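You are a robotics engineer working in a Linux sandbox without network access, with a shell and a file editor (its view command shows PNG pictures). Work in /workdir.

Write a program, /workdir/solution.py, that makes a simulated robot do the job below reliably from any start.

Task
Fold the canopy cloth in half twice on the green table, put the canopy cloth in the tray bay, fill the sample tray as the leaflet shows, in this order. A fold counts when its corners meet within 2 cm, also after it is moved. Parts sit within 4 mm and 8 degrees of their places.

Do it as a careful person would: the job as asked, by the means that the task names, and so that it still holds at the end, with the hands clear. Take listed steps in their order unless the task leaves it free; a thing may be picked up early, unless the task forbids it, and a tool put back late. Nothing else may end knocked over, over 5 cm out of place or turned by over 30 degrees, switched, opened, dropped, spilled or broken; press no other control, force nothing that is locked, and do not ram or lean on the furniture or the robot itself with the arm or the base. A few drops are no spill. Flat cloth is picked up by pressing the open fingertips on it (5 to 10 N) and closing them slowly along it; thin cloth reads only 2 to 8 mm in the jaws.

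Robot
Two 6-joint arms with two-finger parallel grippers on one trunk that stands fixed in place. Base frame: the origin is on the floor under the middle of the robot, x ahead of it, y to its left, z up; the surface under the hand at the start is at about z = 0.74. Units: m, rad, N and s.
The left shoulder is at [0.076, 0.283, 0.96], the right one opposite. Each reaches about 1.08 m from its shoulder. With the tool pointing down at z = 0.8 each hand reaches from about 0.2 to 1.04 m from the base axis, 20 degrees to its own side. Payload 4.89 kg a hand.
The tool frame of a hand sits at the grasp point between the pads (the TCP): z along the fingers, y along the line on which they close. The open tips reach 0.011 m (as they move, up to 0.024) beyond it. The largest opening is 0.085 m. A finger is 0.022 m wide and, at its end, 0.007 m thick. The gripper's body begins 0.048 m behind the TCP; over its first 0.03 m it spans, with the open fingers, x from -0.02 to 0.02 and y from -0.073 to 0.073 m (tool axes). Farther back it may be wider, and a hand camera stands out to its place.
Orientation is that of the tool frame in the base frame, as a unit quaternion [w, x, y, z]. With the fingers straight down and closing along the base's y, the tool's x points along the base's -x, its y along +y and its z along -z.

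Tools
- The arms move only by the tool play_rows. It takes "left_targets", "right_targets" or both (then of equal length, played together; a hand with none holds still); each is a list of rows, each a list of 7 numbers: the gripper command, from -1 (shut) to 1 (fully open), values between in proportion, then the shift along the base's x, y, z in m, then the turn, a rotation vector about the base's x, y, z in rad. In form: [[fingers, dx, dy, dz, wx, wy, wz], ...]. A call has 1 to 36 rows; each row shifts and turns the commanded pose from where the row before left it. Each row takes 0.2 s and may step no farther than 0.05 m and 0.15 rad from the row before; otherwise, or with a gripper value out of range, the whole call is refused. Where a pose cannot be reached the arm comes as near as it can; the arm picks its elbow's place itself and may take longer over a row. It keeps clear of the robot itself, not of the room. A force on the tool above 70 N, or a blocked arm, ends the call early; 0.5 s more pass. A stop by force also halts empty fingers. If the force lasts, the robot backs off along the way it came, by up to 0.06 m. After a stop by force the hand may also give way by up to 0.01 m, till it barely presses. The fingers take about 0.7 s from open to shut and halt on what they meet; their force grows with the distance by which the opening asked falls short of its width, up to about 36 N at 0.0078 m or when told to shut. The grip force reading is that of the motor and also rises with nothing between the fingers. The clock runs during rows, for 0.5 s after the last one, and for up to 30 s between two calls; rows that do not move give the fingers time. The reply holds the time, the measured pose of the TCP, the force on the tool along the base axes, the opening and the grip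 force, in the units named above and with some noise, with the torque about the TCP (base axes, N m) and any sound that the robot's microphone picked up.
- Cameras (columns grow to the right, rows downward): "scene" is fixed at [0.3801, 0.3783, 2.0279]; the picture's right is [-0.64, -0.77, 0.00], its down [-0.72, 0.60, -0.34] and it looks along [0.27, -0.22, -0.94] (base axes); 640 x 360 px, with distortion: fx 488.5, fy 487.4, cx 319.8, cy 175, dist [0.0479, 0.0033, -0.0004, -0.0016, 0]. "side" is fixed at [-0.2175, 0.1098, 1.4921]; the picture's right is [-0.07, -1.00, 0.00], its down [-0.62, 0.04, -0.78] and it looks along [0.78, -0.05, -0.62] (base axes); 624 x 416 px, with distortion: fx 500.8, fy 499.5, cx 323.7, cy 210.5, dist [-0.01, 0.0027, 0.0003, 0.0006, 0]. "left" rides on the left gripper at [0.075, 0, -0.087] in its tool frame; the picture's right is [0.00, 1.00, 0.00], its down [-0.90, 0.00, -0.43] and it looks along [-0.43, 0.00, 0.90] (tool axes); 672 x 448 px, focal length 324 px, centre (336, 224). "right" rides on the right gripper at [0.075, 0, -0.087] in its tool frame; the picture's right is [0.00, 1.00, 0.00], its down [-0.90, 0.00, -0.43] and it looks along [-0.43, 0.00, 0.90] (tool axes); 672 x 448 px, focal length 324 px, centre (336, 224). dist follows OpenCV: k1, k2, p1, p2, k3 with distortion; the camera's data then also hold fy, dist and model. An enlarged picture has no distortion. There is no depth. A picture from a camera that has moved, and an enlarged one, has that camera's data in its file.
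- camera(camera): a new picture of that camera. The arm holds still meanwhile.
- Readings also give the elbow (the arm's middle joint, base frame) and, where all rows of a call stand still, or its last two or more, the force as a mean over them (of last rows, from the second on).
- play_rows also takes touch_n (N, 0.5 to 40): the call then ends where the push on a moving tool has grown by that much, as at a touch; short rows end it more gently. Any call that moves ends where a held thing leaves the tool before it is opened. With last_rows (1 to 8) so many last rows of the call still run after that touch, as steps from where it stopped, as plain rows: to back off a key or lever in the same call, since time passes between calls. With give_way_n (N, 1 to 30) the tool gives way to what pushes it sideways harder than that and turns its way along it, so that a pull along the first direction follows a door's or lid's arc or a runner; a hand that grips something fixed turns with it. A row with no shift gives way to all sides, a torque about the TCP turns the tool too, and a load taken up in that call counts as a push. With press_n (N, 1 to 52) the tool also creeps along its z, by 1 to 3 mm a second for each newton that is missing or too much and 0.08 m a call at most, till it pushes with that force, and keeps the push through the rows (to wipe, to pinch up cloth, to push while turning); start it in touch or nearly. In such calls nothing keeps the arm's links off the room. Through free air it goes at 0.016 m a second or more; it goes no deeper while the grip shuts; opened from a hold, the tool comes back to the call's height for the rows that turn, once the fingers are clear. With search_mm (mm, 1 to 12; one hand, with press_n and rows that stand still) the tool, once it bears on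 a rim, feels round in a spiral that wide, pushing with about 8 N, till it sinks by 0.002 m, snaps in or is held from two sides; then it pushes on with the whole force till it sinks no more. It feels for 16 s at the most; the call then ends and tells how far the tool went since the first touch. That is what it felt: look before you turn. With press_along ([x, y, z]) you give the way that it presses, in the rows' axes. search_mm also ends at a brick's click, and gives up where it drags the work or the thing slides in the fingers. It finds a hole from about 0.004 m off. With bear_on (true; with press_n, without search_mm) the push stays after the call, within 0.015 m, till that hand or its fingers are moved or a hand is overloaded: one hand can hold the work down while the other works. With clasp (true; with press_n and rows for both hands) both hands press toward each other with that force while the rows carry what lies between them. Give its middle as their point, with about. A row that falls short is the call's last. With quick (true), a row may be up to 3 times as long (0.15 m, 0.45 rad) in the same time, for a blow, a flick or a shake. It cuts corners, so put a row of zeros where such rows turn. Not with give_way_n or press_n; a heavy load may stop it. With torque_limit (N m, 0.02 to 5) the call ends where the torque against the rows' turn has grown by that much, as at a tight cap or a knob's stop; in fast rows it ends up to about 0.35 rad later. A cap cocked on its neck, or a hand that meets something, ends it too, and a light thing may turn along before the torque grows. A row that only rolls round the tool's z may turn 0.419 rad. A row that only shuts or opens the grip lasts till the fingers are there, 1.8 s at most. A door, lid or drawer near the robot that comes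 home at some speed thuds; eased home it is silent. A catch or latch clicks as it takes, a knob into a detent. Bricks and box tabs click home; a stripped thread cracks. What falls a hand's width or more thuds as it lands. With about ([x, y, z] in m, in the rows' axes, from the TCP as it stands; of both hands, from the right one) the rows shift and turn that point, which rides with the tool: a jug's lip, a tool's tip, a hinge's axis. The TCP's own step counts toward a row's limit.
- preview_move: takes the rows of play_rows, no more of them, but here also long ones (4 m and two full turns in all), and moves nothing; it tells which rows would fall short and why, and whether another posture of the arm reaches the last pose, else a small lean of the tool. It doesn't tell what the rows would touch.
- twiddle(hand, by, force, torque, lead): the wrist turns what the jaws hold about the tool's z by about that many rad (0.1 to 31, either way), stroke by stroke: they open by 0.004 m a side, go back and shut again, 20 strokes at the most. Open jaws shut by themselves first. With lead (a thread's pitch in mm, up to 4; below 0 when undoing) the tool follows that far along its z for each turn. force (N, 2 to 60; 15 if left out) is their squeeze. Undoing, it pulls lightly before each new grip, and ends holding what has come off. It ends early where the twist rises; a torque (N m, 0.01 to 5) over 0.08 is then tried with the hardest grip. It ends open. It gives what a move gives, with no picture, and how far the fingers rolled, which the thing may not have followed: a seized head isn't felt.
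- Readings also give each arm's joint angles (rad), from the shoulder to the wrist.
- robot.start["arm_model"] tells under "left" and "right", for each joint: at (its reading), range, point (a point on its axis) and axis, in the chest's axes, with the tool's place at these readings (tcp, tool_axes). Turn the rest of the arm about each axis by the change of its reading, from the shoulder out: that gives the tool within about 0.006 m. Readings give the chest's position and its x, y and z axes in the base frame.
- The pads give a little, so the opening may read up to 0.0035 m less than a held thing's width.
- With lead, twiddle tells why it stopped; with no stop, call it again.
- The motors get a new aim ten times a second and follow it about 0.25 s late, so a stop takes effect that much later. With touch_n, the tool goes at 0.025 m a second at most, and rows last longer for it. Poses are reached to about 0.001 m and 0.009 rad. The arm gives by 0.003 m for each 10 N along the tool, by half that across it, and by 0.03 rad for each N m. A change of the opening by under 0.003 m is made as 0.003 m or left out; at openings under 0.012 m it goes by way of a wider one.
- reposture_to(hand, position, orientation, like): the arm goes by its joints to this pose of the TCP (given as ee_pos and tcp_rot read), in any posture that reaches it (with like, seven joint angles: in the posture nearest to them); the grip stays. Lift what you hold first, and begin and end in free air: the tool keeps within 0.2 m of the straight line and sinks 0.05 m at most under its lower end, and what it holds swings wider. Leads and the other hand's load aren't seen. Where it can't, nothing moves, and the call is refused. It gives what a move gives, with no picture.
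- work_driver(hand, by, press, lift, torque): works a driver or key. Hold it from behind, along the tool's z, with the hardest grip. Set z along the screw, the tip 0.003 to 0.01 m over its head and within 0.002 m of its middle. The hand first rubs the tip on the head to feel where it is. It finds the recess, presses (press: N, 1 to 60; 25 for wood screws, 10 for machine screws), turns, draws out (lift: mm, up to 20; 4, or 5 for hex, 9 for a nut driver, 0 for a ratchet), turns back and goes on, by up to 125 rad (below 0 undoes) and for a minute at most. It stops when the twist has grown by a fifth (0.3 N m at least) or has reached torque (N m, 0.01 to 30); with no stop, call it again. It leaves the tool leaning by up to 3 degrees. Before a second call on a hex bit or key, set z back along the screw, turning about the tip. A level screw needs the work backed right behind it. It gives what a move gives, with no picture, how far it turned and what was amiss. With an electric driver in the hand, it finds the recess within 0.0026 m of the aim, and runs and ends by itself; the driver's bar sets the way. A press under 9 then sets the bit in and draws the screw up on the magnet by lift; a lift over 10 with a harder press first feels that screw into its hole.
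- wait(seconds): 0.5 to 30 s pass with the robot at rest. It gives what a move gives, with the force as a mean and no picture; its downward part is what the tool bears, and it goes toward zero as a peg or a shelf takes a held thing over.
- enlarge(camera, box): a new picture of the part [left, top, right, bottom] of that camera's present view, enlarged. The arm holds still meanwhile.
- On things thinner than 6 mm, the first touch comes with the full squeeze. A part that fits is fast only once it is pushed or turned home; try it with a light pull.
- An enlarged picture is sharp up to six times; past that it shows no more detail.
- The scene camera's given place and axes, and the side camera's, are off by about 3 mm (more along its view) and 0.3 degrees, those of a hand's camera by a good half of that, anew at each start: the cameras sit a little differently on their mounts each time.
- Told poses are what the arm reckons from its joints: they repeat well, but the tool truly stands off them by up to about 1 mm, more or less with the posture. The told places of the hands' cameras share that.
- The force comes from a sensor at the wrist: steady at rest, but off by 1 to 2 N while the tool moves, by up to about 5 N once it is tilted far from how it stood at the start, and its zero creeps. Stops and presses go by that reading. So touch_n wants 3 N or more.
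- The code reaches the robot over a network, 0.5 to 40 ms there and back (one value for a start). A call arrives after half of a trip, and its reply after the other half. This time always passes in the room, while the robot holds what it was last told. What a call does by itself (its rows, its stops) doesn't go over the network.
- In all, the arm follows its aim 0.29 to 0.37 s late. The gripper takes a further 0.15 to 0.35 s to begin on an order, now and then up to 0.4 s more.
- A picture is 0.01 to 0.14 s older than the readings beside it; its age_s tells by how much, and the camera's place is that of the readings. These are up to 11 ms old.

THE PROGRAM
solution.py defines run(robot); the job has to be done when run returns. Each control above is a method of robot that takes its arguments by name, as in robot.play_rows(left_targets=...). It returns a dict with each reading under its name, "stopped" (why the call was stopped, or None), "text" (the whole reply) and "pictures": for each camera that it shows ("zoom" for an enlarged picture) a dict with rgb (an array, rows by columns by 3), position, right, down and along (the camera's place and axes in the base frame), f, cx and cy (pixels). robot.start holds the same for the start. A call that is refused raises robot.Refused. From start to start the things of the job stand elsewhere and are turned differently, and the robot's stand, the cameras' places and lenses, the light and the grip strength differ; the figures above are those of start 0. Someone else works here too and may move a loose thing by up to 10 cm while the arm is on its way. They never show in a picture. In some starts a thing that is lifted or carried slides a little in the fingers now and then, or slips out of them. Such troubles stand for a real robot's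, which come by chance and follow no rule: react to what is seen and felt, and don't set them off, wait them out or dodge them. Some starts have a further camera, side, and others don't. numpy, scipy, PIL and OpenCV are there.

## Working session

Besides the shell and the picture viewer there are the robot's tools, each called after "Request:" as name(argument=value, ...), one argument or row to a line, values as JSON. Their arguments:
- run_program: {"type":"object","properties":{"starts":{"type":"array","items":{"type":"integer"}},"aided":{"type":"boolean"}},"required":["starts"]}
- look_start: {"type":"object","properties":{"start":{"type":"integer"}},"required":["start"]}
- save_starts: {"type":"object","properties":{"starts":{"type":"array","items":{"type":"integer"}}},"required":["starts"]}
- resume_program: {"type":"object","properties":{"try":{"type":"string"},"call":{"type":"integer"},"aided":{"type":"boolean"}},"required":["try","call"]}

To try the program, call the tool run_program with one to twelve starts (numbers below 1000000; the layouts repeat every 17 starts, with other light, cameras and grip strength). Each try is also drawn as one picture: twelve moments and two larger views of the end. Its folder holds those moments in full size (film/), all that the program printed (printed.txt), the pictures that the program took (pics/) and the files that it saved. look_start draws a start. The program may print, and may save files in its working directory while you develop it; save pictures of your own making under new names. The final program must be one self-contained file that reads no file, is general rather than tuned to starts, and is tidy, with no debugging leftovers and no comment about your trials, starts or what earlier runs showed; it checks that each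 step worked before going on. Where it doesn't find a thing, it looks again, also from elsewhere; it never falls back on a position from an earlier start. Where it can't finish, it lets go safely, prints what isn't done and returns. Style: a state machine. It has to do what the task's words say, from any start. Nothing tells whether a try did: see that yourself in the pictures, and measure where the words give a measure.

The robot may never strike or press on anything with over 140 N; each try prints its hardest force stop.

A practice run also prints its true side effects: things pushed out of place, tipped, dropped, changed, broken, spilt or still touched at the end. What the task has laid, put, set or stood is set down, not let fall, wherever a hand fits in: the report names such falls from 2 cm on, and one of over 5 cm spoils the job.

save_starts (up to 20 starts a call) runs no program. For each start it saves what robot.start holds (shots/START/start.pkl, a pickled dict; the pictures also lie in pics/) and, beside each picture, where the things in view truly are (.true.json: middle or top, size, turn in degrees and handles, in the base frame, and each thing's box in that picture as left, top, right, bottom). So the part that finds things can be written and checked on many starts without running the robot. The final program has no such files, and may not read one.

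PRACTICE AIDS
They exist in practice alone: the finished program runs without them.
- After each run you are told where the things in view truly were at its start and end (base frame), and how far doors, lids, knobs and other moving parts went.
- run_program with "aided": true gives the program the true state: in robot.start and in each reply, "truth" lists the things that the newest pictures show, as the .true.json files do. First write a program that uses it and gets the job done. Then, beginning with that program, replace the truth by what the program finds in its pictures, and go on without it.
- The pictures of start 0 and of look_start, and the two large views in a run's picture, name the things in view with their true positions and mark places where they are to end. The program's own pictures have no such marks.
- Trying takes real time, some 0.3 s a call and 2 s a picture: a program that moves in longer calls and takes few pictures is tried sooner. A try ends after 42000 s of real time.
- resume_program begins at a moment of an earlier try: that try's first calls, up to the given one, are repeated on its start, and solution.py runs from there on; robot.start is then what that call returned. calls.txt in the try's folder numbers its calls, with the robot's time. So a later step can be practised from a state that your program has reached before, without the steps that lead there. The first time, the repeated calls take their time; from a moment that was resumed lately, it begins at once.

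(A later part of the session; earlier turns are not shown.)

```bash
cd /workdir && sed -n 400,740p src/d_cloth.py
```

```text
                xy -= np.maximum(xy + turned(outline, share * turn).max(0) - [edge + 0.02, 0.07], 0)
            track.append((xy, share * (turn + np.clip(0.3 * turn, -0.4, 0.4) * sheet.area / SIDE ** 2)))
        if not self.slide("left", sheet, 0.075, track):
            return False
        self.slid, self.slides = (sheet, turn), self.slides + 1
        return True

    def _paths(self, grips, span, way):
        """The poses of the hands, span apart, along a way of (y from where they lay the cloth, z)."""
        rig = self.rig
        spots = {hand: self._lay_spot(hand, grip.lay_yaw) for hand, grip in grips.items()}
        if len(grips) > 1:
            spots["left"][0] = spots["right"][0] - span
        paths = {}
        for hand, grip in grips.items():
            end = self.level(hand, spots[hand] + [0.0, way[-1][0]], grip.lay_yaw, shift=-grip.steady * 0.056)
            leans = [end.lean if end and z < 0.038 else (0.0, 0.0) for _, z in way]
            paths[hand] = [rig.tipped(hand, at(spots[hand] + [0.0, y], z), grip.lay_yaw, lean) or rig.pose(hand)
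                           for (y, z), lean in zip(way, leans)]
        return paths

    def _carry(self, grips, span, way, **options):
        """Takes the hands along such a way; gives those that still hold the cloth."""
        self.rig.insist(self._paths(grips, span, way), **options)
        return self.holding(grips)

    def _take(self, grips, tips):
        """Lifts the cloth by these tips, draws it taut and lays it out behind them."""
        rig = self.rig
        values = {hand: min(self._worth(tip), 1.0) for hand, tip in tips.items()}
        self.approach(grips)
        if not self.pinch(grips):
            self.misses = (self.misses + 1) % 3
            self.taken = self.taken if self.misses else [tip.xy for tip in tips.values()]
            return np.mean([tip.xy for tip in tips.values()], 0) - [0.0, 0.08]
        span = self._slack_span({hand: rig.pose(hand) for hand in grips})
        self.rise(grips, 0.14)
        both = len(self._carry(grips, span, self.LIFT)) > 1
        if both:
            rig.go("left", *[self._paths(grips, wide, self.LIFT)["left"][-1] for wide in np.linspace(span, 0.38, 5)[1:]], touch_n=4)
            span = rig.tip("right")[0] - rig.tip("left")[0] - 0.003
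        short = both * float(np.interp(span, [0.26, 0.32], [0.0, 0.06]))
        by_edge = both and min(values.values()) > 0.5 and span < 0.275
        if by_edge:
            way = [(-0.34, 0.31), (-0.335, 0.13), (-0.28, 0.06), (-0.15, 0.04)]
        else:
            way = [(-0.26, 0.29 - short), (-0.21, 0.22 - short), (-0.06 - short, 0.06)]
        held = self._carry(grips, span, way + [(0.008 - short, 0.036), (-short, 0.018)], speed=0.14)
        spots = {hand: rig.tip(hand)[:2] + [0.03 * OUTWARD[hand], 0.02] for hand in held}
        self.unpinch(held, stroke=by_edge)
        self.leave(grips)
        self.slides, self.misses, self.laid = 0, 0, bool(held)
        self.known = [(xy, 0.9 * values[hand]) for hand, xy in spots.items()]
        self.taken = list(spots.values()) or [tip.xy for tip in tips.values()]
        return np.array([self.right_edge() - 0.15, -0.16])

    def fetch(self, sheet):
        """Takes the cloth by its middle from wherever it lies and lays it on the free table; gives that place."""
        rig, x = self.rig, self.right_edge() - 0.11
        spot = sheet.grid.place(np.unravel_index(sheet.depth.argmax(), sheet.depth.shape)[::-1])
        for hand in HANDS:
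            poses = [rig.tipped(hand, p, rig.bearing(hand, p), opening=PINCH, most=0.6)
                     for p in (at(spot, -0.004), np.array([x, -0.22, 0.3]), np.array([x, -0.2, 0.17]), np.array([x, -0.08, 0.03]))]
            if all(poses) and rig.room(hand, poses[0].moved(0.03 * UP), PINCH) > 0.002:
                rig.make_way(hand, self.hover(hand, poses[0], 0.2), PINCH)
                rig.go(hand, poses[0].moved(0.07 * UP))
                rig.go(hand, poses[0], touch_n=4)
                grips = {hand: Pinch(poses[0])}
                self.work_jaws(grips, PINCH, 0.0, 8)
                self.rise(grips, 0.3)
                rig.insist({hand: poses[1:]}, speed=0.14)
                self.unpinch(self.holding(grips))
                self.leave(grips)
                self.forget()
                return np.array([x, -0.15])
        return None


class Folder(ClothHands):
    """Folds the cloth in half by lifting it at its middle line with both hands and laying it down on one side."""

    YAWS = {"left": 0.0, "right": np.pi}
    OPENING = 0.028
    # Ways of (y, z, lean) on which the far or the near half of the hanging cloth comes to lie underneath.
    FAR_UNDER = [(-0.4, 0.15, -0.2), (-0.395, 0.11, -0.2), (-0.34, 0.095, -0.4), (-0.295, 0.08, -0.55),
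                 (-0.25, 0.048, -0.7), (-0.205, 0.008, -0.8), (-0.17, 0.04, -0.8)]
    NEAR_UNDER = [(-0.02, 0.15, 0.2), (-0.03, 0.137, 0.2), (-0.13, 0.117, 0.4), (-0.18, 0.092, 0.55),
                  (-0.225, 0.05, 0.7), (-0.27, 0.008, 0.8), (-0.305, 0.04, 0.8)]

    def grips(self, sheet, share=0.5):
        """Pinches just inside the left and right edges, at this share of the way from the near edge, or None."""
        a, b, c, d = sheet.corners()
        spots = {"left": a + share * (d - a), "right": b + share * (c - b)}
        line, grips = spots["right"] - spots["left"], {}
        for hand, xy in spots.items():
            # A leaning fingertip bears on its outer edge only, so it goes farther in.
            for inset in (0.016, 0.025):
                pose = self.level(hand, xy - inset * OUTWARD[hand] * unit(line), heading(line) + self.YAWS[hand])
                if pose is None or abs(heading(line)) > 0.4:
                    return None
                if not pose.lean.any():
                    break
            grips[hand] = Pinch(pose)
        return grips

    def in_place(self, sheet):
        """Whether the flat cloth lies within reach, clear of the tray and of the table's front."""
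        clear = self.tray.block().beside(sheet.outline).min() > 0.015 and sheet.outline[:, 1].min() > FRONT + 0.012
        return clear and abs(sheet.slant()) < 0.25 and bool(self.grips(sheet))

    def centre(self, sheet):
        goal = np.array([self.right_edge() - 0.005 - SIDE / 2, -0.165])
        return self.slide("left", sheet, 0.075, [(goal + sheet.middle - sheet.corners().mean(0), -sheet.slant())])

    def corner_height(self, sheet, k):
        """How high the corner stands, from how far out it seems to lie when seen from either side."""
        rig, corners, seen = self.rig, sheet.corners(), []
        out = unit(corners[k] - corners[k - 2])
        yaw = self.across("left", corners[k], out)
        for slope in (-0.55, 0.85):
            sight = unit(SIGHT + [0.0, slope * out @ left_of(toward(yaw)), 0.0])
            rig.make_way("left", rig.facing("left", at(corners[k], 0), 0.29, yaw, sight), JAW_MAX)
            view = rig.view("left")
            patch = Sheet(view, corners[k] - 0.04 * out, 0.09, self.tray, 0.0)
            if not patch.found:
                return np.inf
            tip = (patch.outline @ out).max()
            seen.append((tip, (tip - view.eye[:2] @ out) / view.eye[2]))
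        return np.divide(*np.subtract(*seen))

    def gather(self, grips):
        self.work_jaws(grips, self.OPENING, 0.0, 7)

    def fold(self, sheet, way, share=0.5):
        """Lifts the cloth at this share from its near edge and lays it on that way; False if it was not lifted."""
        rig, grips = self.rig, self.grips(sheet, share)
        if not grips:
            return False
        spots = {hand: grip.spot() for hand, grip in grips.items()}
        right = self.right_edge() - sheet.grid.read(sheet.depth, [spots["right"]])[0]
        xs = {"left": right - norm(spots["right"] - spots["left"]) + 0.003, "right": right}
        paths = {hand: self._lay_poses(hand, x, np.multiply(way, [1, 2 * share, 1])) for hand, x in xs.items()}
        if not all(paths.values()):
            return False
        self.approach(grips)
        for hand, grip in grips.items():
            view = rig.view(hand)
            if not sheet.unmoved(view):
                return False
            if share == 0.5:
                grip.pose = self._centred(grip, sheet, view)
        if not self.pinch(grips):
            return False
        rig.move({hand: [self.hover(hand, rig.pose(hand), share * SIDE + 0.015), path[0]] for hand, path in paths.items()}, speed=0.12)
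        rig.move({hand: path[1:-1] for hand, path in paths.items()}, speed=0.09)
        rig.set_jaws({hand: 0.025 for hand in grips})
        rig.insist({hand: [path[-1], self.hover(hand, path[-1], 0.1)] for hand, path in paths.items()}, speed=0.12)
        return True

    def _lay_poses(self, hand, x, way):
        """The hand's poses on that way, tipping the ridge over as far as reach and room allow, or None."""
        rig, yaw = self.rig, self.YAWS[hand]
        for most in np.arange(0.8, 0.05, -0.05):
            poses = [rig.tipped(hand, [x, y, z], yaw, (0.0, np.clip(lean, -most, most)), most=0.8) for y, z, lean in way]
            if all(pose and rig.room(hand, pose, 0.025) > 0.002 for pose in poses):
                return poses
        return None

    def _centred(self, grip, sheet, view):
        """The pose shifted along its jaws onto the cloth's middle line, which runs just beside a stripe."""
        pose, spot = grip.pose, grip.spot()
        way = left_of(toward(pose.yaw))
        beside = np.sign(sheet.stripe_offset(sheet.corners().mean(0), way, 0.05)) * np.ptp(STRIPE_INSETS) / 2
        shift = Sheet(view, spot, 0.1, self.tray).stripe_offset(spot + beside * way, way)
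        return pose.moved(at(np.clip(shift, -0.01, 0.01) * way, 0))


class Scooper(ClothHands):
    """Takes all layers of the folded cloth by an end that stands out over the table's front."""

    OVERHANG = 0.022
    GAP = 0.003
    TO_CORNER = 0.02
    FLAT = 1.3
    YAW = np.pi
    # The turned end comes down steeply, so that its free corners don't droop, and from their side, so that they trail.
    LANDING = [(0.086, 0.109, 0.2, 0.008), (0.053, 0.087, 0.2, 0.012), (0.031, 0.055, 0.25, 0.015),
               (0.0155, 0.028, 0.35, 0.011), (0.007, 0.015, 0.6, 0.004), (0.003, 0.011, 0.9, 0.0)]

    def __init__(self, rig, tray):
        super().__init__(rig, tray)
        self.x, self.front, self.depth = 0.0, FRONT, SIDE

    def choose_place(self, x, depth):
        """Measures the table's front at x, where folded cloth of this depth is to stand out over it."""
        rig = self.rig
        for aside in (0.0, -0.15, 0.15):
            rig.make_way("left", rig.facing("left", [x + aside, -0.255, 0.0], 0.35, np.pi / 2), JAW_MAX)
            front = front_edge(rig.view("left"), x)
            if front:
                break
        self.x, self.front, self.depth = x, front or FRONT, depth

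    def goal(self):
        return np.array([self.x, self.front - self.OVERHANG + self.depth / 2])

    def overhang(self, sheet):
        return self.depth - (sheet.corners()[2:, 1].mean() - self.front)

    def in_place(self, sheet):
        aside = sheet.corners()[:, 0].mean() - self.x
        return abs(self.overhang(sheet) - self.OVERHANG + 0.001) < 0.007 and abs(aside) < 0.025 and abs(sheet.slant()) < 0.06

    def swing(self, sheet, turn):
        """Slides the folded cloth to where it has room, turns it there till it is square to the table, and on to its place."""
        corners, goal = sheet.corners(), self.goal()
        middle = corners.mean(0)
        if not turn and sheet.outline[:, 1].min() < self.front:
            middle = corners[2:].mean(0) - self.depth / 2 * left_of(toward(sheet.slant()))
        turn -= sheet.slant()
        reach = np.linalg.norm(corners - sheet.middle, axis=1).max()
        pivot = np.array([min(goal[0], self.right_edge() + 0.02 - reach), max(goal[1], FRONT + reach)])
        track = [(pivot, share * turn) for share in np.linspace(0, 1, 5)] if abs(turn) > 0.4 else []
        return self.slide("left", sheet, 0.075, track + [(goal + turned(sheet.middle - middle, turn), turn)])

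    @staticmethod
    def _resting(tip, yaw, lean, opening):
        """The pose with the jaws one over the other and the lower fingertip at tip."""
        pose = Pose(tip, yaw, lean)
        lower = pose.axes[:, 1] * -np.sign(pose.axes[2, 1])
        return pose.moved(-finger_length(opening) * pose.axes[:, 2] - opening / 2 * lower)

    def _work_upper_jaw(self, hand, tip, yaw, lean, openings):
        """Takes the jaws through these openings while the lower fingertip stays at tip."""
        rig = self.rig
        steps = [rig.pose(hand).p] + [self._resting(tip, yaw, lean, opening).p for opening in openings]
        rig.jaws[hand] = openings[-1]
        rig.play({hand: [rig.row(hand, b - a, jaws=opening) for a, b, opening in zip(steps, steps[1:], openings)]
                  + [rig.row(hand)] * 2})

    def _scoop(self, hand, x, sheet):
        """Sweeps the drooping layers up with the lower finger and shuts the jaws; False if they hold nothing."""
        rig, y = self.rig, self.front - self.GAP
        way = [(0.06, 0.1, 0.8), (0.065, 0.0, 1.15), (0.04, -0.04, self.FLAT), (0.0, -0.04, self.FLAT),
               (0.0, -0.022, self.FLAT), (0.007, -0.003, self.FLAT), (0.0, -0.003, self.FLAT)]
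        poses = [self._resting([x, y - back, z], self.YAW, (0.0, lean), JAW_MAX) for back, z, lean in way]
        rig.make_way(hand, poses[0], JAW_MAX)
        if not sheet.unmoved(rig.view(hand), self.front + 0.02):
            return False
        rig.go(hand, *poses[1:3])
        rig.go(hand, poses[3], speed=0.08)
        rig.go(hand, *poses[4:], speed=0.03)
        self._work_upper_jaw(hand, [x, y - 0.001, -0.001], self.YAW, (0.0, self.FLAT), np.linspace(JAW_MAX, 0.0, 9)[1:])
        if rig.width(hand) > 0.001:
            return True
        rig.set_jaws({hand: JAW_MAX})
        rig.go(hand, *poses[1::-1])
        return False

    def _carry(self, hand, poses, speed):
        """Takes the held cloth through these poses; False, with the hand drawn off, if it has lost the cloth."""
        self.rig.go(hand, *poses, speed=speed)
        if self.holds(hand):
            return True
        self.leave([hand])
        return False

    def _let_go(self, hand):
        """Opens the jaws a little and draws the lower finger out from under the cloth."""
        rig = self.rig
        pose = rig.pose(hand)
        self._work_upper_jaw(hand, rig.tip(hand), pose.yaw, pose.lean, [0.008, 0.016])
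        out = rig.pose(hand).moved(at(-0.03 * unit(pose.lean), 0.0))
        rig.insist({hand: [self.hover(hand, out, height) for height in (0.022, 0.1)]}, speed=0.1)

    def fold_place(self):
        """The x at which the left hand reaches farthest over the table's front."""
        root = self.rig.frame.from_base(self.rig.arms["left"].root)
        return float(np.clip(root[0] + 0.255, -0.2, self.right_edge() - 0.075))

    def fold(self, sheet):
        """Turns the strip's near half over onto its far half; False if it was not lifted."""
        rig, hand, corners = self.rig, "left", sheet.corners()
        x, held = corners[:2, 0].mean() + 0.003, self.overhang(sheet) - self.GAP
        if not self._scoop(hand, x, sheet):
            return False
        to_corner, radius = corners[1, 0] - x + 0.001, self.depth / 2 - held
        end = Frame([corners[2, 0], self.front + 0.008 + self.depth / 2, 0.0], 0.0)

        def over(back, z, lean, aside=0.0):
            tip = end.to_base([aside - to_corner, -back, z])
            return self._resting(tip, self.YAW + end.yaw, turned([0.0, lean], end.yaw), 0.0)

        def arc(degrees, slack):
            angle = np.radians(degrees)
            back, z = (radius - slack) * toward(angle) + [self.depth / 2, 0.0]
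            return over(back, z, np.clip(np.pi / 2 - angle - 0.3 * (degrees < 60), -most, 0.85))

        most = next((lean for lean in np.arange(0.9, 0.3, -0.05) if rig.reaches(hand, over(held, 0.011, -lean - 0.04))), 0.3)
        if self._carry(hand, [arc(14, 0.0)], 0.08) and self._carry(hand, [arc(k, 0.004) for k in (25, 45, 70, 90)], 0.1):
            end = strip_end(rig.view(hand), end)
            landing = [over(held + back, z, -min(lean, most), aside) for back, z, lean, aside in self.LANDING]
            if self._carry(hand, landing[:3], 0.08) and self._carry(hand, landing[3:], 0.05):
                self._let_go(hand)
        return True

    def carrier(self):
        """The hand that reaches the bay with the least stretch."""
        return min(HANDS, key=lambda hand: self.rig.posture(hand, Pose(self.tray.place(BAY, 0.1), 0.0, (0.0, 0.5))).stretch)

    def _lay_poses(self, hand, x, near, length):
        """The way on which the hanging packet is laid with its held end at near, as flat as there is room for."""
        rig, turn = self.rig, self.tray.frame.yaw
        for last in np.arange(0.9, 0.45, -0.05):
            way = [(0.115, length + 0.07, 0.5), (0.11, length + 0.005, 0.5), (0.04, 0.055, (0.5 + last) / 2), (0.0, 0.018, last)]
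            poses = [rig.tipped(hand, self.tray.place([x, near + y], z), self.YAW + turn, turned([0.0, lean], turn))
                     for y, z, lean in way]
            if all(poses) and min(rig.room(hand, pose, 0.018, ["tray"]) for pose in poses) > 0.008:
                return poses
        return None

    def stow(self, sheet):
        """Lays the packet in the bay; False if it was not lifted."""
        rig, hand = self.rig, self.carrier()
        x, y = sheet.corners()[:, 0].mean() - self.TO_CORNER, self.front - self.GAP
        held = self.overhang(sheet) - self.GAP
        lift = [rig.tipped(hand, [x, y + on, z], self.YAW, (0.0, lean)) for on, z, lean in ((0.015, 0.05, 1.2), (0.08, 0.19, 0.5))]
        lay = self._lay_poses(hand, BAY[0] - self.TO_CORNER, BAY[1] - self.depth / 2 + held + 0.005, self.depth - held)
        if not lay or not all(lift) or not self._scoop(hand, x, sheet):
            return False
        if self._carry(hand, lift + lay[:1], 0.12) and self._carry(hand, lay[1:], 0.06):
            self._let_go(hand)
        return True
```

```bash
cd /workdir && cat src/g_job.py src/dbg.py src/x_cloth.py build.sh
```

```text
# ---------------------------------------------------------------- the job

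class Job:
    """The state machine: each state does one step, checks it and returns the next state."""

    OVERVIEW = (121, 0, 551, 287)

    def __init__(self, robot):
        self.rig = Rig(robot)
        self.tray = Tray()
        self.spreader = Spreader(self.rig, self.tray)
        self.smoother = Smoother(self.rig, self.tray)
        self.folder = Folder(self.rig, self.tray)
        self.scooper = Scooper(self.rig, self.tray)
        self.filler = Filler(self.rig, self.tray)
        self.part = self.move = None
        self.sheet = self.way = self.at_edge = None
        self.turn = 0.0
        self.cloth_place = np.array([-0.06, -0.13])
        self.remedies = ((self.smoother.ease_out, 0.0065), (self.smoother.stretch_out, 0.0085),
                         (self.smoother.brush_out, 0.0095), (self.smoother.pat_out, 0.0065))
        self.due, self.treated = [], collections.Counter()
        self.tray_seen = True
        self.tries = collections.Counter()
        self.undone = []

    def run(self):
        state = self.find_work_place
        while state:
            state = state()

    def spent(self, step, most):
        """Counts a try at this step; True once there have been too many."""
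        self.tries[step] += 1
        return self.tries[step] > most

    def give_up(self, reason):
        self.undone.append(reason)
        return self.finish

    # -- the work place

    def find_work_place(self):
        rig = self.rig
        views = [View(rig.robot.start["pictures"]["scene"], rig.frame)]
        frame = find_table(views)
        if frame is None:
            rig.move({hand: [rig.pose(hand).moved(0.15 * UP)] for hand in HANDS})
            frame = find_table([rig.view(camera) for camera in rig.robot.start["pictures"]])
        if frame is None:
            self.undone.append("the green table was not found")
            return None
        rig.frame = frame
        rig.blocks["table"] = Block((0, 0), TABLE, 0.0)
        rig.blocks["parts"] = Block((0.475, 0.0), (0.26, 0.66), 0.08)
        rig.move({hand: [rig.pose(hand).moved(max(0.32 - rig.pose(hand).p[2], 0) * UP)] for hand in HANDS})
        return self.find_tray

    def find_tray(self):
        rig = self.rig
        for target in ((0.1, -0.08), (0.25, -0.12), (-0.1, -0.1)):
            rig.make_way("left", rig.facing("left", at(target, 0), 0.62, np.pi / 2), JAW_MAX)
            error = table_error(rig.view("left"))
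            if error:
                rig.frame = Frame(rig.frame.to_base(error.origin), rig.frame.yaw + error.yaw)
            view = rig.view("left")
            leaflet = Leaflet.search(view)
            if leaflet and self.tray.search(view):
                rig.blocks["leaflet"] = leaflet
                return self.calibrate
        return self.give_up("the sample tray and its leaflet were not found")

    def calibrate(self):
        """Finds how each hand's camera sits on its mount, from pictures of the sockets from several sides."""
        rig = self.rig
        for hand in HANDS:
            target, views = self.tray.place([0.0, -0.085], PLATE), []
            for turn, distance in ((-1.2, 0.42), (-1.2, 0.24), (0.0, 0.24), (1.2, 0.24)):
                rig.make_way(hand, rig.facing(hand, target, distance, rig.bearing(hand, target) + turn), JAW_MAX)
                views.append(rig.view(hand))
            rig.mounts[hand] = self.tray.calibrate(views)
        rig.blocks["tray"] = self.tray.block()
        return self.inspect_flat

    def see_tray(self, hand):
        """Brings the tray's place up to date, from farther off if need be; False if it is not found."""
        rig = self.rig
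        for distance in (0.35, 0.6):
            rig.make_way(hand, rig.facing(hand, self.tray.place([0.0, -0.06]), distance), JAW_MAX)
            view = rig.view(hand)
            if self.tray.follow(view, (0.008, 0.004, 0.002)) or self.tray.search(view):
                rig.blocks["tray"] = self.tray.block()
                return True
        return False

    # -- the cloth

    def see_cloth(self, distance=0.6, hand="left"):
        """Looks at the cloth from over it, from elsewhere if need be; False if it is not found."""
        rig = self.rig
        places = [self.cloth_place, (-0.05, -0.15), (0.2, -0.1), (-0.3, -0.1)]
        for _ in range(6):
            if not places:
                break
            place = places.pop(0)
            rig.make_way(hand, rig.facing(hand, at(place, 0), distance, np.pi / 2), JAW_MAX)
            self.sheet = Sheet(rig.view(hand, self.OVERVIEW), place, 0.28, self.tray)
            if self.sheet.found:
                self.cloth_place = self.sheet.middle
                if self.sheet.whole or norm(self.sheet.middle - place) < 0.01 and distance >= 0.6:
                    return True
                places.insert(0, self.sheet.middle)
            distance = 0.6
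        return self.sheet.found

    def inspect_flat(self):
        if not self.see_cloth():
            return self.give_up("the cloth was not found")
        sheet = self.sheet
        if not sheet.open or self.spreader.slid:
            return self.spread
        flaws = sheet.flaws()
        if flaws.max() > 0.04 and not self.spreader.stalled:
            return self.spread
        if not self.folder.in_place(sheet):
            return self.centre
        self.due = [(step, k) for step, (_, least) in enumerate(self.remedies)
                    for k, flaw in enumerate(flaws) if step >= self.treated[k] and flaw > least]
        if self.due:
            return self.smooth
        if flaws.max() > 0.0095 + 0.001 * self.tries["turn over"]:
            return self.turn_over
        if not sheet.measures(SIDE, SIDE, 0.02):
            return self.spread
        return self.square_up if abs(sheet.skew()) > 0.005 and self.treated["pulls"] < 3 else self.choose_fold

    def spread(self):
        place = None if self.spent("spread", 45) else self.spreader.advance(self.sheet)
        if place is None:
            return self.give_up("the cloth could not be spread out")
        self.treated.clear()
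        self.cloth_place = place
        return self.inspect_flat

    def centre(self):
        self.treated["slides"] += 1
        if self.treated["slides"] > 5 or not self.folder.centre(self.sheet):
            return self.spread
        self.cloth_place = self.rig.tip("left")[:2]
        return self.inspect_flat

    def smooth(self):
        step, corner = self.due[0]
        self.remedies[step][0](self.sheet, corner)
        self.treated[corner] = step + 1
        return self.inspect_flat

    def square_up(self):
        self.smoother.square_up(self.sheet)
        self.treated["pulls"] += 1
        return self.inspect_flat

    def turn_over(self):
        """Brings what is tucked under to the top: the longer part is folded under, and its corners are spread next."""
        if self.spent("turn over", 8):
            return self.give_up("the cloth could not be laid flat")
        if not self.folder.fold(self.sheet, Folder.NEAR_UNDER, 0.64) or not self.see_cloth():
            return self.inspect_flat
        self.spreader.unfold(self.sheet)
        return self.spread

    def choose_fold(self):
        """The corner that ends on top of the packet has nothing to hold it down, so it must lie flat by itself."""
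        for corner, way, turn in ((3, Folder.FAR_UNDER, np.pi / 2), (1, Folder.NEAR_UNDER, -np.pi / 2)):
            if self.folder.corner_height(self.sheet, corner) < 0.0035 + 0.001 * self.tries["turn over"]:
                self.way, self.turn = way, turn
                return self.fold_once
        return self.turn_over

    def fold_once(self):
        if self.spent("fold", 8):
            return self.give_up("the cloth could not be folded")
        self.treated.clear()
        if not self.folder.fold(self.sheet, self.way):
            return self.inspect_flat
        self.spreader.forget()
        self.cloth_place = np.array([self.folder.right_edge() - 0.14, -0.235])
        return self.inspect_strip

    def inspect_strip(self):
        if not self.see_cloth(0.45) or not self.sheet.measures(SIDE, SIDE / 2, 0.018):
            return self.inspect_flat
        self.scooper.choose_place(self.scooper.fold_place(), self.sheet.sides()[[0, 2]].mean())
        self.at_edge = self.fold_again
        return self.bring_to_edge

    def bring_to_edge(self):
        if self.spent("edge", 16) or not self.scooper.swing(self.sheet, self.turn):
            return self.give_up("the cloth could not be brought to the table's edge")
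        self.cloth_place = self.scooper.goal()
        return self.inspect_edge

    def inspect_edge(self):
        if not self.see_cloth(0.2 + 1.07 * self.scooper.depth):
            return self.inspect_flat
        if norm(self.sheet.middle - self.scooper.goal()) < 0.04:
            self.turn = 0.0
        return self.at_edge if self.scooper.in_place(self.sheet) else self.bring_to_edge

    def fold_again(self):
        if self.spent("fold", 8):
            return self.give_up("the cloth could not be folded a second time")
        if not self.scooper.fold(self.sheet):
            return self.inspect_edge
        self.cloth_place = np.array([self.scooper.x, -0.26])
        return self.inspect_packet

    def inspect_packet(self):
        if not self.see_cloth(0.35):
            return self.inspect_flat
        if self.sheet.measures(SIDE / 2, SIDE, 0.025):
            return self.inspect_edge
        return self.pat_packet if self.sheet.measures(SIDE / 2, SIDE / 2, 0.025) else self.inspect_flat

    def pat_packet(self):
        self.smoother.pat_packet("left", self.sheet, 2)
        if not self.see_cloth(0.35) or not self.sheet.measures(SIDE / 2, SIDE / 2, 0.015):
            return self.inspect_flat
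        self.scooper.choose_place(0.0, self.sheet.sides()[[1, 3]].mean())
        self.turn, self.at_edge = np.pi, self.stow
        return self.bring_to_edge

    def stow(self):
        if self.spent("stow", 4):
            return self.give_up("the cloth could not be put in the bay")
        if not self.see_tray(self.scooper.carrier()):
            return self.give_up("the sample tray was not found again")
        if not self.scooper.stow(self.sheet):
            return self.inspect_edge
        self.cloth_place = self.tray.place(BAY)[:2]
        return self.inspect_bay

    def inspect_bay(self):
        hand = self.scooper.carrier()
        if not (self.see_tray(hand) and self.see_cloth(0.35, hand) and self.stowed()):
            return self.inspect_flat
        self.smoother.pat_packet(hand, self.sheet, 0, FLOOR)
        return self.survey if self.see_cloth(0.35, hand) and self.stowed() else self.inspect_flat

    def stowed(self):
        corners = self.tray.frame.from_base([at(xy, 0) for xy in self.sheet.corners()])
        return inside(corners, BAY_SIZE + 0.02, BAY).all() and self.sheet.measures(SIDE / 2, SIDE / 2, 0.017)

    # -- the parts

    def survey(self):
        """Finds the loose parts; after the first time it looks over the tray and the rest of the table too."""
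        rig, filler, again = self.rig, self.filler, self.spent("survey", 1)
        rig.make_way("right", rig.pose("right"))
        views = filler.survey([(0.45, 0.14), (0.45, -0.08), (0.45, -0.29)])
        if again:
            views += filler.survey([(0.2, -0.25), (0.2, -0.05), (-0.03, -0.17)])
            any(filler.see_tray(view, afresh=True) for view in views[3:])
        find_parts(filler.parts, views, self.tray, [rig.blocks["leaflet"]])
        filler.note_places()
        return self.next_part

    def next_part(self):
        part = self.part = next((part for part in self.filler.parts if not part.seated), None)
        if part is None:
            return self.finish
        if self.spent(part.name, 10):
            return self.give_up(f"the {part.name} and the parts after it are not in the tray")
        if part.foot is None:
            return self.survey
        return self.examine_part if part.doubtful else self.sight_part

    def lose_track(self):
        self.part.doubtful = True
        return self.survey

    def sight_part(self):
        filler, part = self.filler, self.part
        self.move = filler.planner.move(part)
        for _ in range(2):
            seen_from = self.move
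            if seen_from is None or not filler.sight(part, seen_from.start):
                return self.lose_track
            if filler.crowded(part) and not self.spent(f"crowded {part.name}", 1):
                return self.survey
            self.move = filler.planner.move(part)
            if self.move and abs(wrap(self.move.start.yaw - seen_from.start.yaw)) < 0.3:
                break
        return self.pick_part

    def examine_part(self):
        filler, part, spot = self.filler, self.part, self.part.middle()
        if not filler.examine(part):
            part.not_at.append(spot)
            return self.lose_track
        part.doubtful = False
        if filler.is_home(part):
            return self.count_part
        self.move = filler.planner.move(part)
        return self.pick_part

    def pick_part(self):
        if self.move is None:
            return self.lose_track
        if self.filler.pick(self.part, self.move.start):
            return self.carry_part
        return self.release_part

    def carry_part(self):
        if self.filler.carry(self.part, self.move):
            return self.seat_part if self.move.seats else self.set_part_down
        if self.filler.holds(self.move.end) and not self.spent(f"stopped {self.part.name}", 2):
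            return self.carry_part
        return self.release_part

    def release_part(self):
        self.filler.release(self.move.start)
        return self.lose_track

    def set_part_down(self):
        self.part.doubtful = not self.part.upright()
        self.filler.lower(self.move)
        self.filler.let_go(self.move.end)
        self.part.take_pose(self.move.goal)
        return self.next_part if self.tray_seen else self.survey

    def seat_part(self):
        filler, part, move, before = self.filler, self.part, self.move, self.tray.frame
        part.foot = move.goal.foot + self.rig.pose("right").p - move.end.on(move.goal).p
        self.tray_seen = filler.see_tray(self.rig.view("right")) or self.spent(f"tray for {part.name}", 1)
        end = move.end._replace(yaw=move.end.yaw + wrap(self.tray.frame.yaw - before.yaw))
        self.move = move._replace(end=end, goal=filler.planner.home(part))
        if self.tray_seen and filler.insert(self.move):
            filler.let_go(end)
            return self.check_seat
        aside = filler.holds(end) and filler.planner.aside(part, self.move)
        self.move = aside or self.move
        return self.carry_part if aside else self.release_part

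    def check_seat(self):
        filler, part = self.filler, self.part
        part.take_pose(self.move.goal)
        shown = filler.sight(part, self.move.end)
        filler.see_tray(filler.wide)
        if shown and filler.is_home(part):
            return self.count_part
        part.doubtful = True
        return self.next_part

    def count_part(self):
        self.part.seated = True
        self.tray.open.discard(self.part.socket)
        self.filler.note_places()
        return self.next_part

    def finish(self):
        rig = self.rig
        rig.move({hand: [rig.rest(hand)] for hand in HANDS})
        for reason in self.undone:
            print("Not done:", reason)


def run(robot):
    Job(robot).run()

import pickle, os, traceback
np.set_printoptions(precision=3, suppress=True, linewidth=200)
def start_no():
    try: return int(os.getcwd().split('start')[-1].split('_')[0].split('/')[0])
    except ValueError: return 0
PlainRig = Rig
class Rig(PlainRig):
    def __init__(s, robot):
        PlainRig.__init__(s, robot); s.T = {}; s.n = 0; s.log = []; s.notes = open('notes.txt', 'w')
        for t in robot.start.get('truth') or []: s.T[t['name']] = t
        for h in HANDS: s.jaws[h] = s.width(h)
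    def note(s, *a):
        print(s.n, round(s.last['time']), *a, file=s.notes, flush=True)
    def view(s, camera, box=None):
        v = PlainRig.view(s, camera, box)
        d = dict(v.__dict__); d['rgb'] = cv2.imencode('.png', v.rgb)[1]; d['free'] = cv2.imencode('.png', v.free)[1]
        T = {k: {a: (s.frame.from_base(b) if a in ('centre', 'top', 'own_corners') else b) for a, b in t.items()} for k, t in s.T.items()}
        pickle.dump((d, T, s.frame.yaw, {h: (s.pose(h).p, s.pose(h).yaw, s.pose(h).lean, s.width(h)) for h in HANDS}), open('view_%03d_%s.pkl' % (s.n, camera), 'wb'))
        return v
    def call(s, c, **k):
        r = PlainRig.call(s, c, **k); s.n += 1
        for t in r.get('truth') or []: s.T[t['name']] = t
        if c == 'play_rows':
            s.note(' '.join('%s %s F%s w%.1f' % (h[0], (s.tip(h) * 1000).round(), s.force(h).round(), s.width(h) * 1000) for h in HANDS if h + '_targets' in k), [x for x in k if 'targets' not in x])
            for l in r['text'].split('\n'):
                if not l.startswith(('time', 'left_', 'right_', 'chest', 'left joints', 'right joints')) and 'as much as was asked' not in l: s.note('  !', l[:200])
        return r
    def corners(s):
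        return s.frame.from_base(s.T['canopy cloth']['own_corners']) if 'canopy cloth' in s.T else None
    def cloth(s):
        if 'canopy cloth' not in s.T: return ''
        c = s.T['canopy cloth']; C = s.corners(); D = np.sort(np.linalg.norm(C[:, None] - C, axis=-1)[np.triu_indices(4, 1)])
        return '%s top%d pairs%s' % ((C * 1000).round().astype(int).tolist(), (c['top_z'] - .74) * 1000, (D[[0, 1, 5]] * 1000).round().astype(int).tolist())
    def snap(s, sh, tag):
        s.note('SNAP', tag, s.cloth(), *(('area%.2f' % (sh.area / SIDE ** 2), 'sides', (sh.sides() * 1000).round(), 'flaws', (sh.flaws() * 1000).round() if sh.area > .84 * SIDE ** 2 else '') if sh.found else ()))
        pickle.dump((sh.__dict__ | {'grid': sh.grid.__dict__, 'stripes': sh.stripes.astype(np.float16), 'depth': None}, s.corners()), open('snap_%03d_%s.pkl' % (s.n, tag), 'wb'))
PlainFolder = Folder
class Folder(PlainFolder):
    def _centred(s, grip, sheet, view):
        pose = grip.pose; q = PlainFolder._centred(s, grip, sheet, view); s.rig.note('CENTRE', ((q.p - pose.p) * 1000).round(1), 'lean', q.lean, s.rig.cloth()); return q
    def corner_height(s, sheet, k):
        z = PlainFolder.corner_height(s, sheet, k); C = s.rig.corners()
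        t = 0 if C is None else C[np.linalg.norm(C[:, :2] - sheet.corners()[k], axis=1).argmin(), 2]
        s.rig.note('HEIGHT', k, '%.1f %.1f' % (z * 1000, t * 1000)); s.rig.log.append('h%d=%.1f(%.0f)' % (k, z * 1000, t * 1000)); return z
    def pinch(s, grips, **k):
        ok = PlainFolder.pinch(s, grips, **k)
        for h in grips: s.rig.view(h)
        s.rig.note('PINCHED', s.rig.cloth()); return ok
    def _lay_poses(s, hand, x, scale):
        r = PlainFolder._lay_poses(s, hand, x, scale); s.rig.note('LAY', hand, r and [p.lean for p in r[3:]]); return r
class Smoother(Smoother):
    def _sweep(s, xy, way, first, last, lean, force):
        s.rig.note('SWEEP', 'brush' if lean else 'stretch', first); super()._sweep(xy, way, first, last, lean, force)
PlainScooper = Scooper
class Scooper(PlainScooper):
    def spied(s, method, *a):
        rig = s.rig; play = rig.play; rig.note('FRONT', s.front, s.depth, s.overhang(a[0]), a[0].slant())
        def spy(rows, **k):
            ok = play(rows, **k); h = list(rows)[0]
            if rig.jaws[h] < 0.03 and len(rows) == 1: rig.view(h); rig.note('   ', rig.cloth())
            return ok
        rig.play = spy
        try: return method(s, *a)
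        finally: del rig.play
    def stow(s, *a): return s.spied(PlainScooper.stow, *a)
    def fold(s, *a): return s.spied(PlainScooper.fold, *a)
PlainFiller = Filler
import time
class Planner(Planner):
    def move(s, part):
        t = time.process_time(); m = super().move(part)
        s.rig.note('PLAN', part.name, '%.1fs' % (time.process_time() - t), *((np.array(m.start), np.array(m.end[:2]), 'seat' if m.seats else m.goal.foot, 'tilt%d' % np.degrees(m.goal.tilt())) if m else ('NONE',))); return m
    def way(s, part, move):
        t = time.process_time(); w = super().way(part, move)
        s.rig.note('WAY', '%.1fs' % (time.process_time() - t), len(w), (np.array([p.p for p in w[::max(1, len(w) // 7)]]) * 1000).round().astype(int).tolist()); return w
class Filler(PlainFiller):
    def truth(s, part):
        t = s.rig.T.get(part.name.replace(' ', ' sample '))
        return (s.rig.frame.from_base(t['centre']), np.radians(t['yaw']) - s.rig.frame.yaw, t['tilt']) if t else (np.zeros(3), 0, 0)
    def err(s, part):
        c, yaw, tilt = s.truth(part)
        if part.foot is None: return 'none'
        return '%s%s%s' % (((part.placed([0, 0, part.kind.height / 2]) - c) * 1000).round(1), '' if part.turn is None else ' turn%d' % np.degrees(wrap(part.turn - yaw, part.kind.period)), ' tilt%d/%d' % (np.degrees(part.tilt()), tilt) if tilt or part.tilt() else '')
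    def note_places(s):
        c = s.rig.blocks.get('cloth'); PlainFiller.note_places(s)
        if c: s.rig.blocks['cloth'] = c
    def sight(s, part, grip):
        ok = PlainFiller.sight(s, part, grip); s.rig.note('SIGHT', part.name, ok, '%.2f' % s.score, s.err(part), (part.foot * 1000).round()); return ok
    def examine(s, part):
        ok = PlainFiller.examine(s, part); s.rig.note('EXAMINE', part.name, ok, '%.2f' % s.score, s.err(part), (part.foot * 1000).round(), part.axes[:, 2]); return ok
    def pick(s, part, grip):
        ok = PlainFiller.pick(s, part, grip); s.rig.note('PICK', part.name, ok, 'w%.1f' % (s.rig.width('right') * 1000)); return ok
    def see_tray(s, *a, **k):
        ok = PlainFiller.see_tray(s, *a, **k); t = s.rig.T.get('sample tray', {'centre': np.zeros(3)})
        s.rig.note('TRAY', ok, (s.tray.frame.origin * 1000).round(1), round(np.degrees(s.tray.frame.yaw), 2), 'true', (s.rig.frame.from_base(t['centre']) * 1000).round(1)); return ok
    def insert(s, move):
        part = [p for p in s.parts if p.name == move.goal.name][0]
        s.rig.note('HELD', part.name, s.err(part))
        ok = PlainFiller.insert(s, move); s.rig.note('INSERT', part.name, ok, ((s.rig.pose('right').p - move.end.on(move.goal).p) * 1000).round(1)); return ok
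plain_end = strip_end
def strip_end(view, frame):
    f = plain_end(view, frame); print('END', ((f.origin - frame.origin) * 1000).round(), (f.origin * 1000).round(), round(f.yaw, 2), file=open('end.txt', 'a')); return f
def run_no():
    try: return int(os.getcwd().split('/')[-1][:3])
    except ValueError: return 0
def resumed(robot):
    J = DJob(robot); rig = J.rig
    rig.call('camera', camera='scene'); t = rig.T['green table']; yaw = np.radians(t['yaw'])
    rig.frame = Frame(t['top'], wrap(yaw + np.pi * (np.array(t['top'][:2]) @ left_of(toward(yaw)) < 0)))
    J.tray.frame = Frame([0.225, -0.118, 0], 0)
    rig.blocks.update({'table': Block((0, 0), TABLE, 0.0), 'parts': Block((0.475, 0.0), (0.26, 0.66), 0.08), 'tray': J.tray.block()})
    t = rig.T.get('leaflet'); rig.blocks['leaflet'] = Leaflet(Frame(at(rig.frame.from_base(t['centre']) - [0, 0.0965, 0], 0), np.radians(t['yaw']) - rig.frame.yaw)) if t else Leaflet(Frame([0.12, 0.095, 0], 0))
    if rig.corners() is None: rig.view('left')
    J.cloth_place = rig.corners().mean(0)[:2]
    return J
LIMIT = 1000
class DJob(Job):
    def see_cloth(s, *a):
        ok = Job.see_cloth(s, *a); s.rig.snap(s.sheet, s.before + '-' + s.now)
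        if ok: s.hist.append('%.2f' % (s.sheet.area / SIDE ** 2) + ('/' + ','.join('%d' % round(f * 1000) for f in s.sheet.flaws()) if s.sheet.area > .84 * SIDE ** 2 else ''))
        if s.now not in ('inspect_flat',) and s.rig.cloth(): s.hist.append(s.rig.cloth().split('pairs')[1].replace(' ', ''))
        return ok
    def run(s, state=None, stop=()):
        state = state or s.find_work_place; s.hist = []; s.now = ''
        try:
            while state and state.__name__ not in stop:
                s.before, s.now = s.now, state.__name__; s.rig.note('STATE', s.now, s.rig.mounts if s.before == 'calibrate' else '')
                if s.now not in ('inspect_flat', 'inspect_strip', 'inspect_edge', 'inspect_packet', 'inspect_bay', 'find_work_place', 'find_tray', 'calibrate', 'spread'): s.hist.append({'bring_to_edge': 'e ', 'smooth': s.due and 'erbo'[s.due[0][0]] + str(s.due[0][1]), 'centre': 'c ', 'square_up': 'SQ%d' % (s.sheet.skew() * 1000 if s.now == 'square_up' else 0), 'turn_over': 'FLIP', 'choose_fold': '', 'sight_part': '.', 'pick_part': 'p', 'seat_part': 'S', 'set_part_down': 'A', 'next_part': '', 'carry_part': '', 'check_seat': '', 'count_part': '|', 'examine_part': 'E', 'release_part': '!', 'lose_track': '?'}.get(s.now, ' ' + s.now + ' '))
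                state = state(); s.hist += s.rig.log; s.rig.log = []
                if state in (s.spread, s.turn_over) and s.rig.last['time'] > LIMIT: s.hist.append('TIMEOUT'); break
                if s.now == 'survey': s.rig.note('SURVEY', *[p.name + ' ' + s.filler.err(p) + ';' for p in s.filler.parts if not p.seated])
                if s.now == 'spread': s.hist.append('s' if s.spreader.slid else 'P%d' % len(s.spreader.known) if s.spreader.laid else 'miss')
        except Exception: print(traceback.format_exc()[-900:])
        print(' '.join(''.join(h if len(h) < 2 and h != 's' else ' ' + h + ' ' for h in s.hist).split()))
def run(robot):
    DJob(robot).run()
def run(robot):
    DJob(robot).run(stop=("survey",))
#!/bin/bash
# build.sh a b c -> solution.py ; stdin appended if "-" is given
cd /workdir/src; cat "$@" > /workdir/solution.py; python3 -m py_compile /workdir/solution.py
```

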